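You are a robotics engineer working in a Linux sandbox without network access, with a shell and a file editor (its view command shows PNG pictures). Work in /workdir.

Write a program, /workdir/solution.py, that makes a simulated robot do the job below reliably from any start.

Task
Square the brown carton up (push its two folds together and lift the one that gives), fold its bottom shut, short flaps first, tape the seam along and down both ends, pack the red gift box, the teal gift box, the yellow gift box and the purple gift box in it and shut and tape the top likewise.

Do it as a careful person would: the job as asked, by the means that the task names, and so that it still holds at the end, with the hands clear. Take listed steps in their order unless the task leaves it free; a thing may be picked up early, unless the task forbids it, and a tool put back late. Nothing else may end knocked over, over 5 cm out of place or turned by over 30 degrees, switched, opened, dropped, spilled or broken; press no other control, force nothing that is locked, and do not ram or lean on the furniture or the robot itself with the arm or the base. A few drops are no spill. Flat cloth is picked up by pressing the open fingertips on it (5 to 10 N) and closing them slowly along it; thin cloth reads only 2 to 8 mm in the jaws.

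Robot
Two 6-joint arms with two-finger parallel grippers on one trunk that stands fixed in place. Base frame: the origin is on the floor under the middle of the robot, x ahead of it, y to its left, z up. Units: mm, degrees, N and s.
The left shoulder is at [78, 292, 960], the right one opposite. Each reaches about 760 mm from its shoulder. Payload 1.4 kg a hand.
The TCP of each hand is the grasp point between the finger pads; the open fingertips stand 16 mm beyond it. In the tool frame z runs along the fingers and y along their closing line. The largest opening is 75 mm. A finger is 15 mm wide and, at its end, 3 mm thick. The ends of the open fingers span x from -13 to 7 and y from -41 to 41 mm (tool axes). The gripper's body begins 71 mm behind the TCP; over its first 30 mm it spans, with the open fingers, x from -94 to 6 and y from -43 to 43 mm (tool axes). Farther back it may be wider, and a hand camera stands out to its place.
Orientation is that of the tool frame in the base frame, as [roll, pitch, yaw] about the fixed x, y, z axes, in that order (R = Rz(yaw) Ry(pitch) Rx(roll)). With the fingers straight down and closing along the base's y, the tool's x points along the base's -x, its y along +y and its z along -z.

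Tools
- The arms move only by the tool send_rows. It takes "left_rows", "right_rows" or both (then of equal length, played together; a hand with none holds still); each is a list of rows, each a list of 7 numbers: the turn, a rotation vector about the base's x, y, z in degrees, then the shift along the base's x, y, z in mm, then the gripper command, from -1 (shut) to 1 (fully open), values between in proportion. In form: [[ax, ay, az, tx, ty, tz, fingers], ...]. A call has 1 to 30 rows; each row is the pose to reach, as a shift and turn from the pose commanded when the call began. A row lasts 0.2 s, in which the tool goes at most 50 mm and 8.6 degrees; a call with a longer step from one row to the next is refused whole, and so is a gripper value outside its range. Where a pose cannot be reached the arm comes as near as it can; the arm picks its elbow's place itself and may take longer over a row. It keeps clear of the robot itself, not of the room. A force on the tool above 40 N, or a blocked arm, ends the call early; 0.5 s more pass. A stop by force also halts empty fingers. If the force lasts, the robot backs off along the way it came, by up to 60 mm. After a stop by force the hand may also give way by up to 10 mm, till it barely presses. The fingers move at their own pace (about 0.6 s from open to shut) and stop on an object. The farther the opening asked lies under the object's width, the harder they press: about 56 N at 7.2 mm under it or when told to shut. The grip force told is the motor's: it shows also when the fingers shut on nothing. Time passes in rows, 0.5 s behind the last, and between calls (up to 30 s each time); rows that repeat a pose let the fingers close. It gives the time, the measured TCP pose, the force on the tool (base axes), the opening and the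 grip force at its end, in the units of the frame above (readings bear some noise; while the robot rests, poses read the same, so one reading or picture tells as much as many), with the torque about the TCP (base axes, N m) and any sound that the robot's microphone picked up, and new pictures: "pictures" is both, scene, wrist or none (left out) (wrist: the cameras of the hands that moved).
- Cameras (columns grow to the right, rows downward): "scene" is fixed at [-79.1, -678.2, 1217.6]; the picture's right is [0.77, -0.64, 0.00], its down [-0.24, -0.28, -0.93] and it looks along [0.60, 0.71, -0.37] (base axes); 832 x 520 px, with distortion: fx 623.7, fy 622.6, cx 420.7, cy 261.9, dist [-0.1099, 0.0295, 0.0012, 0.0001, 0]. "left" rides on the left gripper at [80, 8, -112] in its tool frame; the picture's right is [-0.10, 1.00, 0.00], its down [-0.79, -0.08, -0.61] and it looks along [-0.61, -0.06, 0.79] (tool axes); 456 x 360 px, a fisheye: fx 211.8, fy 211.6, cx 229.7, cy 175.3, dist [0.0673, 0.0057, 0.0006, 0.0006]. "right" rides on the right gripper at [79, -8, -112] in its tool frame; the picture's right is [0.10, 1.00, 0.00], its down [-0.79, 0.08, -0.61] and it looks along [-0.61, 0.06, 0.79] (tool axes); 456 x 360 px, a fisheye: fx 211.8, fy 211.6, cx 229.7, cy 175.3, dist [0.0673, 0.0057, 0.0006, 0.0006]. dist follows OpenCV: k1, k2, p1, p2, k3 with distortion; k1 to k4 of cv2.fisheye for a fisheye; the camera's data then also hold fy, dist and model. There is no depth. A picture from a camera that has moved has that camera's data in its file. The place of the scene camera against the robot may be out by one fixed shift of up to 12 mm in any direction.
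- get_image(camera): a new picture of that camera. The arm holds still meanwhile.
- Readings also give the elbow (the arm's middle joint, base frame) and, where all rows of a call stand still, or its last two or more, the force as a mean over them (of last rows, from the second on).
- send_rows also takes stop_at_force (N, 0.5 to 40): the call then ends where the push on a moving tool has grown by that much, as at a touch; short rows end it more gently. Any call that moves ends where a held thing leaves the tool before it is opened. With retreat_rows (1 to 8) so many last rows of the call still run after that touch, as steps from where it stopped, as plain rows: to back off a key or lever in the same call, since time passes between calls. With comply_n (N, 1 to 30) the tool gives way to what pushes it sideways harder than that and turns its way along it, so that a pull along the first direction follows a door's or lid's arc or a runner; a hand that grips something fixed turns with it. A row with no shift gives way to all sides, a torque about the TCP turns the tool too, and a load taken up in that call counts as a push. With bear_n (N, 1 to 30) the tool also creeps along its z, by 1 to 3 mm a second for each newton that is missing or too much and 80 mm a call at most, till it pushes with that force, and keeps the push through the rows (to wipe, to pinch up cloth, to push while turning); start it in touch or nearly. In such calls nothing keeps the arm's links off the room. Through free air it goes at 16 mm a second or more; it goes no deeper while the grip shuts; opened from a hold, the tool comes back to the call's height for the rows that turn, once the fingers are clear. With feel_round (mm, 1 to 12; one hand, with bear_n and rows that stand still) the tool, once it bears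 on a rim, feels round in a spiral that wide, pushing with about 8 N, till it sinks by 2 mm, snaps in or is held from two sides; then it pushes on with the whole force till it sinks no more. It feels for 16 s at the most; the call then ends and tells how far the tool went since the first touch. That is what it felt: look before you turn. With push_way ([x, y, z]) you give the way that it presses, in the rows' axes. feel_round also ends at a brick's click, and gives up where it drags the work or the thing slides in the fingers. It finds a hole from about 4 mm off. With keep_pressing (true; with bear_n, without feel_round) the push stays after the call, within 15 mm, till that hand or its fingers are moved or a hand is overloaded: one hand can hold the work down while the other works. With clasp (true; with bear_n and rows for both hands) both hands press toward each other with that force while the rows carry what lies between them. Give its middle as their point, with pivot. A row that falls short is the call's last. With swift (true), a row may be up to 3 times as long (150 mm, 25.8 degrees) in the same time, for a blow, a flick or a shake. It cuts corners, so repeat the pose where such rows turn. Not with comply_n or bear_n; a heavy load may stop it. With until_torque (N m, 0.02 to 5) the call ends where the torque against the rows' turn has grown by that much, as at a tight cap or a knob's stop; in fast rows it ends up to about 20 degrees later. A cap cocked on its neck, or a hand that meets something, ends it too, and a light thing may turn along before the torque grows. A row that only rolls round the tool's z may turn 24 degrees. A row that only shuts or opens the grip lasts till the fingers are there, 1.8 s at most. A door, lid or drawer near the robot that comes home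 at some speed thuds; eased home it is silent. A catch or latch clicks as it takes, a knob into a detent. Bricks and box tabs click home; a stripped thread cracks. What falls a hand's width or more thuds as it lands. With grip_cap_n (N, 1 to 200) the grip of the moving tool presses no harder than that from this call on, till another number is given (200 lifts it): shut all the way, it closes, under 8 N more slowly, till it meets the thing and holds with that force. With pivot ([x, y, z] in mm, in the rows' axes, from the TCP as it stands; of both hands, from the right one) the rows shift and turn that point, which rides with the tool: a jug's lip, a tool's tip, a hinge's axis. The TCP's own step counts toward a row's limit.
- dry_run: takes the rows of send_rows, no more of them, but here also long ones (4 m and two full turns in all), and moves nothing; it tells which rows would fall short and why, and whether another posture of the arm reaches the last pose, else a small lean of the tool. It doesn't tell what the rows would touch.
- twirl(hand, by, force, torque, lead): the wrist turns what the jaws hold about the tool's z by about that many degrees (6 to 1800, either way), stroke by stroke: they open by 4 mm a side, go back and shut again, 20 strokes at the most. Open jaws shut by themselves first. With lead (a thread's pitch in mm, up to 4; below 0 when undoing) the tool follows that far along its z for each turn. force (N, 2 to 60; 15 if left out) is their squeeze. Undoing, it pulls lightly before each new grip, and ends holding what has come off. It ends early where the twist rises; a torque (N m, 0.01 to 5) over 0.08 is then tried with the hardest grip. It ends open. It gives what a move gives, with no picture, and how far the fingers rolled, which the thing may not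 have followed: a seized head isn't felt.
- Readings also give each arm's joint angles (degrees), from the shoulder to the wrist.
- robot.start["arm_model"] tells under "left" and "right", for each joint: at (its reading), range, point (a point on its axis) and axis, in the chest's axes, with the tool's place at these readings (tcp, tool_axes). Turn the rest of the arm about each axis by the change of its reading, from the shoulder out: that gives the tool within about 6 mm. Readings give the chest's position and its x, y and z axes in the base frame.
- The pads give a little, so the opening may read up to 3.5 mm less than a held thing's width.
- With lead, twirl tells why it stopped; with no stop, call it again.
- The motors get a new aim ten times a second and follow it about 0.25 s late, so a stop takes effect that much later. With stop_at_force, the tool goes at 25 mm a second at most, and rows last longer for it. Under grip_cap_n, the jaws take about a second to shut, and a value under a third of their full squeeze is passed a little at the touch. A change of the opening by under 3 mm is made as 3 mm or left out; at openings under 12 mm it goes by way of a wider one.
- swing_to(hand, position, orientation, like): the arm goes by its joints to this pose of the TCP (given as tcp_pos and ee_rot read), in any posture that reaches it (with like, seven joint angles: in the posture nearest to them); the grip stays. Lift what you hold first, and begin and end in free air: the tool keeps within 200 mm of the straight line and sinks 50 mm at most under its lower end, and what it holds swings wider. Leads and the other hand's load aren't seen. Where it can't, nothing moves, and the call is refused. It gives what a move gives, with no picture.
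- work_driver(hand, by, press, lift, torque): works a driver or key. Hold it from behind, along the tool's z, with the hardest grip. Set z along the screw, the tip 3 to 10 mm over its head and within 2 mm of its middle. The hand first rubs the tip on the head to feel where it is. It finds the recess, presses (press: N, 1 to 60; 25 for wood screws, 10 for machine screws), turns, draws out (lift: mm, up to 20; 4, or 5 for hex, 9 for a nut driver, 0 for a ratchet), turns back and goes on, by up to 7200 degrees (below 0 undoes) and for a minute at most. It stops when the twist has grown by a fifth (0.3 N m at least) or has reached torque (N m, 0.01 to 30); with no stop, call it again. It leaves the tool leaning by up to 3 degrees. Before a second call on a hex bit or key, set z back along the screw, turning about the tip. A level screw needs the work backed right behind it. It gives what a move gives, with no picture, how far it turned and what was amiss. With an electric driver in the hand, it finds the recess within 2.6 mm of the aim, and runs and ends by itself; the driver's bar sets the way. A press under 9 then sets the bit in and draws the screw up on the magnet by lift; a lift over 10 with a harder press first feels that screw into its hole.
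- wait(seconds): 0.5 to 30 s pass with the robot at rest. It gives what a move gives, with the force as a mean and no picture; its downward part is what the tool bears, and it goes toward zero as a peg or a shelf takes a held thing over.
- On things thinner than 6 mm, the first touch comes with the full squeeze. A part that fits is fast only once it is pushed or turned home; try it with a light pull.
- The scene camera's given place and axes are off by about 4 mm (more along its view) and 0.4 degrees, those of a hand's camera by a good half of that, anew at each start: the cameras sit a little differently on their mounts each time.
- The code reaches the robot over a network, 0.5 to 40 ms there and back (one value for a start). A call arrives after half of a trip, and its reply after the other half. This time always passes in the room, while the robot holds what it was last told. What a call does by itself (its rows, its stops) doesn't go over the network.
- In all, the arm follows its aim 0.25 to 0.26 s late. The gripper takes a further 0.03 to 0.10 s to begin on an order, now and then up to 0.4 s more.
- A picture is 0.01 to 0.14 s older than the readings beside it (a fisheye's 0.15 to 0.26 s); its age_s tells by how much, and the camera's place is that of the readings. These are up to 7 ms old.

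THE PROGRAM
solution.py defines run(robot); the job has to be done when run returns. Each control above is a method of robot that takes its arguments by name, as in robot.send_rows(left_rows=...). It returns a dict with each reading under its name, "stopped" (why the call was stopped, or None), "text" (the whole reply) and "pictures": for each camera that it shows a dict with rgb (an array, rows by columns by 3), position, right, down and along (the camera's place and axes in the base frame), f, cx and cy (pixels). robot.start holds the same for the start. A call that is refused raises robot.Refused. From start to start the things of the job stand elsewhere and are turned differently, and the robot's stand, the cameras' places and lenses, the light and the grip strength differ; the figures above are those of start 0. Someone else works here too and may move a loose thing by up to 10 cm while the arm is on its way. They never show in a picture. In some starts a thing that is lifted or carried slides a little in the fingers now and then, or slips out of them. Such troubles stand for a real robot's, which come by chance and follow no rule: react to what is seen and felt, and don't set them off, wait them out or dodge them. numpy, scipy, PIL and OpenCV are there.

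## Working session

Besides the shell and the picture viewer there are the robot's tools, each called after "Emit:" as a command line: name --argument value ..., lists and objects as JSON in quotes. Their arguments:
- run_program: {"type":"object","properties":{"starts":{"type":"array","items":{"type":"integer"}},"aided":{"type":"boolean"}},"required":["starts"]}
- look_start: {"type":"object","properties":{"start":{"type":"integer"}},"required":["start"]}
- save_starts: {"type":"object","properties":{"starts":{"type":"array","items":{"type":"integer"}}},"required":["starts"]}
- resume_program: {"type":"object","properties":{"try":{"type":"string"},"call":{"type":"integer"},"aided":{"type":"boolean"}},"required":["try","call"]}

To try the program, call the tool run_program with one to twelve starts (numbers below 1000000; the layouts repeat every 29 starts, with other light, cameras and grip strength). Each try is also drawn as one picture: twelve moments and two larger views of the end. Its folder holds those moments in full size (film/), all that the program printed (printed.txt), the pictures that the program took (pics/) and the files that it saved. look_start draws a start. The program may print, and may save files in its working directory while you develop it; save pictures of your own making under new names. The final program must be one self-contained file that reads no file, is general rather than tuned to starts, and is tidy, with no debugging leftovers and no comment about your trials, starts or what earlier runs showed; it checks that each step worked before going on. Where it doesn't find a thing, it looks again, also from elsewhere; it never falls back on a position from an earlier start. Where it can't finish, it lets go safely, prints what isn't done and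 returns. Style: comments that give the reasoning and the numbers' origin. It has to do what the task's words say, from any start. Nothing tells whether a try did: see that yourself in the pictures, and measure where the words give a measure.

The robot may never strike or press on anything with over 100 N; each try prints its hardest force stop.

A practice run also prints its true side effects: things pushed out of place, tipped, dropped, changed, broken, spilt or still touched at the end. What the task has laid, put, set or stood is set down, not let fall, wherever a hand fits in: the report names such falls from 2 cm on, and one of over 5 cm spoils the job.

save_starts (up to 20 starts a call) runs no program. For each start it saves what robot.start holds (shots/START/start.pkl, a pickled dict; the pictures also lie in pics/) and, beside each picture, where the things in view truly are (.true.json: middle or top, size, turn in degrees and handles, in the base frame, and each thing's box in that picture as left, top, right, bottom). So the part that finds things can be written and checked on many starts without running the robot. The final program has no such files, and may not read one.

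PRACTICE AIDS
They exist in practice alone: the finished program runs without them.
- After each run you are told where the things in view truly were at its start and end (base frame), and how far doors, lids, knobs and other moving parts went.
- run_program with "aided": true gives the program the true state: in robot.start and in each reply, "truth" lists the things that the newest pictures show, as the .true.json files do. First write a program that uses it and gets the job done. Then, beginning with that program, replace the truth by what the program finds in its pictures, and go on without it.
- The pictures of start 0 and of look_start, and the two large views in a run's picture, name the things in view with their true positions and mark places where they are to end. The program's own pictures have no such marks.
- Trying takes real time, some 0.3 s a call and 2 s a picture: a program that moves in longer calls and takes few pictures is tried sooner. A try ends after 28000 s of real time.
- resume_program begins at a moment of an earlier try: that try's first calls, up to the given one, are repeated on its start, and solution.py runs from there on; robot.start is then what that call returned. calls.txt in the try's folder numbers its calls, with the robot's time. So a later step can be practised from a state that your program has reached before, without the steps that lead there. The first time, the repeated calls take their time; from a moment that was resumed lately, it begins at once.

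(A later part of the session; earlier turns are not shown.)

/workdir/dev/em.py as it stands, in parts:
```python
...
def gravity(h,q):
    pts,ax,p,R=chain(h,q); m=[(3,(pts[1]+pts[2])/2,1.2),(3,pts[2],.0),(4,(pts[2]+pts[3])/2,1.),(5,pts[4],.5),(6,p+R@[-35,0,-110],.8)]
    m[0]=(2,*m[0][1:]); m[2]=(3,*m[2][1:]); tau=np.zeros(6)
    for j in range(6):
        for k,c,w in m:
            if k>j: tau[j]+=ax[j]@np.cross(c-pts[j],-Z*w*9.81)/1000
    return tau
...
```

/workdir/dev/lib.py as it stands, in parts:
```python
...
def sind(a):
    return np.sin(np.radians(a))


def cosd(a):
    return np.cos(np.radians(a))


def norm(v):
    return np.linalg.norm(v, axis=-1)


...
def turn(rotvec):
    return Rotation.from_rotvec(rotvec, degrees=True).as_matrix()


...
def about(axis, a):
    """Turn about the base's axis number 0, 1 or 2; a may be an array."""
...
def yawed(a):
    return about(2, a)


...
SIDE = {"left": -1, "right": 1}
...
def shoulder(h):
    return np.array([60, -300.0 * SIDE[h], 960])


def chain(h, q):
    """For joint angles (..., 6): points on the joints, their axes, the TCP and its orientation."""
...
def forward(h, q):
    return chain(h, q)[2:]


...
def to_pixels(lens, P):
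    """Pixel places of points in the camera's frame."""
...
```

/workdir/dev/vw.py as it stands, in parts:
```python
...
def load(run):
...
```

```bash
cd /workdir/dev; cat > em2.py <<'E'
from lib import *
from em import gravity
# linearise: residual vs twist of the tool; candidate features give twists
def prep(run):
    rows,mount=pickle.load(open(f'obs_{run}.pkl','rb')); out=[]
    for h in SIDE:
        R=[r for r in rows if r[0]==h]; D=[np.zeros(6)]+[np.sign(b[1]-a[1]) for a,b in zip(R,R[1:])]; V=[]
        for r,d in zip(R,D):
            if r[2] is None: continue
            q=r[1]; p,Rt=forward(h,q); W,f,n=(np.vstack([e[k] for e in r[4]]) for k in range(3))
            def res(x): T=turn(x[:3]); c=p+T@Rt@mount[h][0]+x[3:]; return ((to_pixels(r[5],(W-c)@(T@Rt@mount[h][1]))-f)*n).sum(1)
            r0=res(r[3]); J=np.array([(res(r[3]+.01*e)-r0)/.01 for e in np.eye(6)]).T; H=(J.T/(1+(r0/.6)**2))@J/4
            H=np.linalg.inv(np.linalg.inv(H)+np.diag([.05]*3+[.5]*3)**2)
            V.append(dict(h=h,q=q,x=r[3],H=H,d=d,lag=r[2]-q,g=gravity(h,q),cam=Rt@mount[h][0],Rc=Rt@mount[h][1]))
        out.append(V)
    return out
DATA=sum((prep(r) for r in('065_start20','066_start4','065_start18')),[])
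def feats(v):
    h,q,g=v['h'],v['q'],v['g']; pts,ax,p,R=chain(h,q); F={}
    rot=lambda a,c:np.r_[a,np.cross(np.radians(a),p-c)]; tr=lambda a:np.r_[0,0,0,a]; Jq=[rot(ax[j],pts[j]) for j in range(6)]; B=yawed(SIDE[h]*q[0]); s=SIDE[h]
    for j in range(6):
        F[f'off{j+1}']=Jq[j]; F[f'sag{j+1}']=Jq[j]*g[j]; F[f'sign{j+1}']=Jq[j]*np.tanh(g[j]/.03); F[f'dir{j+1}']=Jq[j]*v['d'][j]; F[f'lag{j+1}']=Jq[j]*v['lag'][j]
        F[f'gain{j+1}']=Jq[j]*(q[j]-[20,20,90,40,90,0][j])/60; F[f'sin{j+1}']=Jq[j]*sind(q[j]); F[f'cos{j+1}']=Jq[j]*cosd(q[j])
    for i,a in enumerate('xyz'):
        e=np.eye(3)[i]; m=[1,s,1][i]; mr=[s,1,s][i]
        F['shift'+a]=tr(e*5); F['mount'+a]=tr(R@e*5); F['mrot'+a]=rot(v['Rc']@e,p+v['cam']); F['base'+a]=rot(e*mr,shoulder(h)); F['s1'+a]=tr(B@e*m*5); F['r1'+a]=rot(B@e*mr,shoulder(h))
        for k,nm in((2,'up'),(3,'fore'),(4,'wr')): M=B@about(1,q[1:k].sum()); F[nm+a]=tr(M@e*m*5); F['r'+nm+a]=rot(M@e*mr,pts[k])
    return F
for V in DATA:
    for v in V: v['F']=feats(v)
OWN={**{f'off{j}':4 for j in range(1,7)},**{'shift'+a:3 for a in'xyz'},**{'mount'+a:.4 for a in'xyz'},**{'mrot'+a:.3 for a in'xyz'}}
def solve(own,shared,show=False):
    no,ns=len(own),len(shared); N=no*len(DATA)+ns; A=np.diag(np.r_[np.tile([1/s**2 for s in own.values()],len(DATA)),np.full(ns,.25)]); b=np.zeros(N); Ms=[]
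    for k,V in enumerate(DATA):
        for v in V:
            M=np.zeros((6,N)); M[:,k*no:k*no+no]=np.array([v['F'][n] for n in own]).T
            if ns: M[:,-ns:]=np.array([v['F'][n] for n in shared]).T
            A+=M.T@v['H']@M; b+=M.T@v['H']@v['x']; Ms.append((M,v))
    x=np.linalg.solve(A,b); c=np.array([(M@x-v['x'])@v['H']@(M@x-v['x']) for M,v in Ms]); e=np.array([M@x-v['x'] for M,v in Ms])
    if show: print('chi',c.mean().round(1),'rot',np.median(norm(e[:,:3])).round(2),'tcp',np.percentile(norm(e[:,3:]),[50,90]),dict(zip(shared,x[N-ns:].round(3).tolist())))
    return c.mean(),x
if __name__=='__main__':
    own,sh=dict(OWN),[]; solve(own,sh,1); names=list(DATA[0][0]['F'])
    for _ in range(16):
        c0=solve(own,sh)[0]
        o=sorted([((solve(own,sh+[n])[0]-c0),n,'shared') for n in names if n not in sh and n not in own]+[((solve({**own,n:.5},sh)[0]-c0)/1.6,n,'own') for n in names if n not in own])
        print([(round(a,1),n,k[0]) for a,n,k in o[:4]]); _,n,k=o[0]
        if k=='own': own[n]=.5
        else: sh.append(n)
    c,x=solve(own,sh,1); np.set_printoptions(precision=2); print(list(own)); print(x[:len(own)*6].reshape(6,-1))
E
python3 em2.py
```

```text
chi 20.6 rot 0.99 tcp [ 5.2 12.7] {}
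[(np.float64(-5.4), 'basey', 's'), (np.float64(-3.9), 'basey', 'o'), (np.float64(-1.6), 'sag4', 's'), (np.float64(-1.5), 'sag2', 's')]
[(np.float64(-1.1), 'sag4', 's'), (np.float64(-1.0), 'sag2', 's'), (np.float64(-0.9), 'sag4', 'o'), (np.float64(-0.7), 'sign5', 's')]
[(np.float64(-1.9), 'sign5', 's'), (np.float64(-1.4), 'cos5', 's'), (np.float64(-1.3), 'sign5', 'o'), (np.float64(-1.1), 'cos5', 'o')]
[(np.float64(-1.1), 'sag2', 's'), (np.float64(-1.0), 'gain2', 's'), (np.float64(-1.0), 'sin2', 's'), (np.float64(-0.8), 'sag2', 'o')]
[(np.float64(-0.6), 'lag1', 's'), (np.float64(-0.4), 'lag1', 'o'), (np.float64(-0.4), 'basey', 'o'), (np.float64(-0.4), 'dir1', 's')]
[(np.float64(-0.5), 'basex', 'o'), (np.float64(-0.4), 'basey', 'o'), (np.float64(-0.3), 'cos5', 'o'), (np.float64(-0.3), 'gain5', 'o')]
[(np.float64(-0.5), 'basey', 'o'), (np.float64(-0.3), 'cos5', 'o'), (np.float64(-0.2), 'lag3', 'o'), (np.float64(-0.2), 'gain5', 'o')]
[(np.float64(-0.2), 'dir1', 's'), (np.float64(-0.2), 'lag3', 'o'), (np.float64(-0.2), 'sin3', 'o'), (np.float64(-0.2), 'dir4', 'o')]
[(np.float64(-0.2), 'lag3', 'o'), (np.float64(-0.2), 'sin3', 'o'), (np.float64(-0.2), 'lag4', 'o'), (np.float64(-0.1), 'lag6', 'o')]
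[(np.float64(-0.2), 'gain2', 'o'), (np.float64(-0.2), 'dir4', 'o'), (np.float64(-0.2), 's1x', 'o'), (np.float64(-0.2), 'dir3', 'o')]
[(np.float64(-0.2), 'dir4', 'o'), (np.float64(-0.1), 'wrx', 'o'), (np.float64(-0.1), 'lag5', 's'), (np.float64(-0.1), 'sin4', 'o')]
[(np.float64(-0.1), 'lag5', 's'), (np.float64(-0.1), 'wrx', 'o'), (np.float64(-0.1), 'sin4', 'o'), (np.float64(-0.1), 'forez', 'o')]
[(np.float64(-0.1), 'sin4', 'o'), (np.float64(-0.1), 'forez', 'o'), (np.float64(-0.1), 'wrx', 'o'), (np.float64(-0.1), 's1x', 'o')]
[(np.float64(-0.2), 'forez', 'o'), (np.float64(-0.1), 'wrx', 'o'), (np.float64(-0.1), 's1x', 'o'), (np.float64(-0.1), 'sag5', 'o')]
[(np.float64(-0.2), 'upz', 'o'), (np.float64(-0.1), 'lag6', 'o'), (np.float64(-0.1), 'wrx', 'o'), (np.float64(-0.1), 'cos5', 'o')]
[(np.float64(-0.1), 'lag6', 'o'), (np.float64(-0.1), 'cos5', 'o'), (np.float64(-0.1), 'sag5', 'o'), (np.float64(-0.1), 'sin1', 's')]
chi 6.7 rot 0.55 tcp [3.4 7.8] {'basey': -1.255, 'sag4': 0.577, 'sign5': 0.233, 'sag2': 0.098, 'lag1': -0.437, 'dir1': -0.051, 'lag5': -0.14}
['off1', 'off2', 'off3', 'off4', 'off5', 'off6', 'shiftx', 'shifty', 'shiftz', 'mountx', 'mounty', 'mountz', 'mrotx', 'mroty', 'mrotz', 'basex', 'basey', 'lag3', 'gain2', 'dir4', 'sin4', 'forez', 'upz', 'lag6']
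[[-0.31 -0.42 -0.4  -1.66 -1.42 -0.99 -2.81  0.34 -0.54 -0.13 -0.2  -0.26 -0.12  0.16  0.19 -0.18  0.22 -0.   -0.04  0.01 -0.11  0.4   0.43 -0.19]
 [ 1.01 -0.37  0.02  2.47  1.54 -4.24  1.95  0.09 -0.6   0.25  0.19 -0.53 -0.34  0.23  0.09 -0.18  0.63  0.01 -0.51 -0.05  0.16  0.05 -0.13 -0.04]
 [-0.19  0.3   0.33 -1.58 -0.4   0.86 -2.32  0.31 -0.15  0.23  0.19  0.29 -0.3  -0.12 -0.15 -0.32 -0.6  -0.02 -0.1  -0.05  0.29  0.79  0.42  0.2 ]
 [-0.15 -0.47  0.74 -3.93 -0.66 -4.64 -2.9   0.3  -0.57 -0.03  0.31  0.24 -0.03  0.18  0.01 -0.02 -0.05 -0.09 -0.33 -0.01  0.31  0.29 -0.08 -0.05]
 [-0.8  -0.73 -0.5  -4.99 -1.22 -1.38 -4.95 -1.15 -1.11  0.25 -0.16 -0.82 -0.12 -0.18 -0.08 -0.62  0.44  0.25  0.01  0.15  0.05 -0.45  0.06 -0.4 ]
 [-0.16  0.76  0.46  1.32  0.42  3.86  0.69 -0.06 -0.84 -0.66 -0.16  0.45 -0.02  0.15  0.21  0.41 -0.73 -0.08 -0.42  0.04 -0.23  0.2   0.18 -0.11]]
```

```bash
cd /workdir/dev; cat > em3.py <<'E'
from em2 import *
for V in DATA:
    for v in V:
        F=v['F']; p,R=forward(v['h'],v['q']); s=SIDE[v['h']]; d=p-shoulder(v['h'])
        for j in range(1,7): F[f'tr{j}']=F[f'off{j}']*[0,0,0,1,1,1]
        for i,a in enumerate('xyz'):
            F['ro'+a]=np.r_[np.eye(3)[i]*[s,1,s],0,0,0]
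            for k,b in enumerate('xyz'): F[f'd{a}/{b}']=np.r_[0,0,0,np.eye(3)[i]*d[k]/100*[1,s,1][i]*[1,s,1][k]]
names=list(DATA[0][0]['F']); own=dict(OWN); sh=['sag2','sag3','sag4','sag5','sign5','lag1']; solve(own,sh,1)
for _ in range(4):
        c0=solve(own,sh)[0]
        o=sorted([((solve(own,sh+[n])[0]-c0),n,'shared') for n in names if n not in sh and n not in own]+[((solve({**own,n:.5},sh)[0]-c0)/1.6,n,'own') for n in names if n not in own])
        print([(round(float(a),1),n,k[0]) for a,n,k in o[:6]]); _,n,k=o[0]
        if k=='own': own[n]=.5
        else: sh.append(n)
solve(own,sh,1)
own=dict(OWN,basex=.5,basey=.6)
for sh in (['basey'],['basey','sag2','sag4','sag5'],['basey','sag2','sag4','sign5'],['basey','sag2','sag3','sag4','sag5','sag6','sign4','sign5','sign6'],['basey','sag2','sag4','sign5','lag1'],['basey','sag2','sag4','sign5']+[f'lag{j}' for j in range(1,7)]): solve(own,sh,1)
E
python3 em3.py
```

```text
chi 15.5 rot 0.84 tcp [ 4.9 11.4] {'sag2': 0.071, 'sag3': 0.059, 'sag4': 0.393, 'sag5': -0.646, 'sign5': 0.307, 'lag1': -0.335}
[(-5.1, 'basey', 's'), (-3.6, 'basey', 'o'), (-2.9, 'roy', 's'), (-2.2, 'roy', 'o'), (-1.3, 'basex', 'o'), (-1.3, 'basex', 's')]
[(-0.5, 'basex', 'o'), (-0.4, 'basey', 'o'), (-0.4, 'rox', 'o'), (-0.4, 'cos5', 'o'), (-0.3, 'gain5', 'o'), (-0.3, 'roy', 'o')]
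[(-0.5, 'basey', 'o'), (-0.3, 'roy', 'o'), (-0.3, 'cos5', 'o'), (-0.3, 'gain5', 'o'), (-0.3, 'lag3', 'o'), (-0.2, 'dir1', 's')]
[(-0.2, 'dir1', 's'), (-0.2, 'lag3', 'o'), (-0.2, 'sin3', 'o'), (-0.2, 'dir1', 'o'), (-0.2, 'dir4', 'o'), (-0.1, 'cos5', 'o')]
chi 8.7 rot 0.54 tcp [3.5 8. ] {'sag2': 0.058, 'sag3': 0.029, 'sag4': 0.486, 'sag5': 0.135, 'sign5': 0.226, 'lag1': -0.328, 'basey': -1.201, 'dir1': -0.047}
chi 13.2 rot 0.65 tcp [3.7 8. ] {'basey': -1.154}
chi 10.4 rot 0.51 tcp [3.3 8.3] {'basey': -1.231, 'sag2': 0.065, 'sag4': 0.498, 'sag5': 0.883}
chi 9.6 rot 0.55 tcp [3.3 8. ] {'basey': -1.161, 'sag2': 0.065, 'sag4': 0.493, 'sign5': 0.252}
chi 9.5 rot 0.53 tcp [3.3 8. ] {'basey': -1.17, 'sag2': 0.063, 'sag3': -0.003, 'sag4': 0.435, 'sag5': 0.041, 'sag6': 1.054, 'sign4': 0.048, 'sign5': 0.246, 'sign6': 0.029}
chi 8.9 rot 0.53 tcp [3.4 8. ] {'basey': -1.173, 'sag2': 0.063, 'sag4': 0.495, 'sign5': 0.245, 'lag1': -0.376}
chi 8.7 rot 0.54 tcp [3.4 8. ] {'basey': -1.187, 'sag2': 0.062, 'sag4': 0.507, 'sign5': 0.234, 'lag1': -0.438, 'lag2': -0.033, 'lag3': -0.02, 'lag4': -0.019, 'lag5': -0.104, 'lag6': -0.129}
```

```bash
cd /workdir && wc -l src/*.py dev/*.py && ls runs | tail -15
```

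```text
   272 src/a_geometry.py
   236 src/b_motion.py
   112 src/c_things.py
   214 src/d_vision.py
   666 src/f_steps.py
    52 dev/base.py
    10 dev/build.py
    62 dev/calfit.py
    22 dev/calfit2.py
    22 dev/col.py
    10 dev/crop.py
    41 dev/em.py
    50 dev/em2.py
    18 dev/em3.py
    12 dev/exp.py
    32 dev/fake.py
    15 dev/gs.py
    27 dev/gs2.py
    19 dev/gs3.py
    20 dev/gs4.py
     7 dev/gunkin.py
   101 dev/harness.py
   174 dev/job.py
    31 dev/kin.py
     6 dev/layouts.py
  1613 dev/lib.py
    14 dev/mont.py
    11 dev/ov.py
    15 dev/overlay.py
    87 dev/plan.py
    16 dev/prof.py
    41 dev/rig0.py
   155 dev/rig1.py
     9 dev/t1.py
     9 dev/t2.py
     4 dev/t3.py
    13 dev/t4.py
     4 dev/t5.py
     4 dev/t6.py
    13 dev/t7.py
    13 dev/truecam.py
    75 dev/vw.py
    29 dev/wide.py
  4356 total
054_start20
055_start20
056_start20
057_start20
058_start20
059_start20
060_start20
061_start20
062_start20
063_start20
064_start20
065_start18
065_start20
065_start4
066_start4
```

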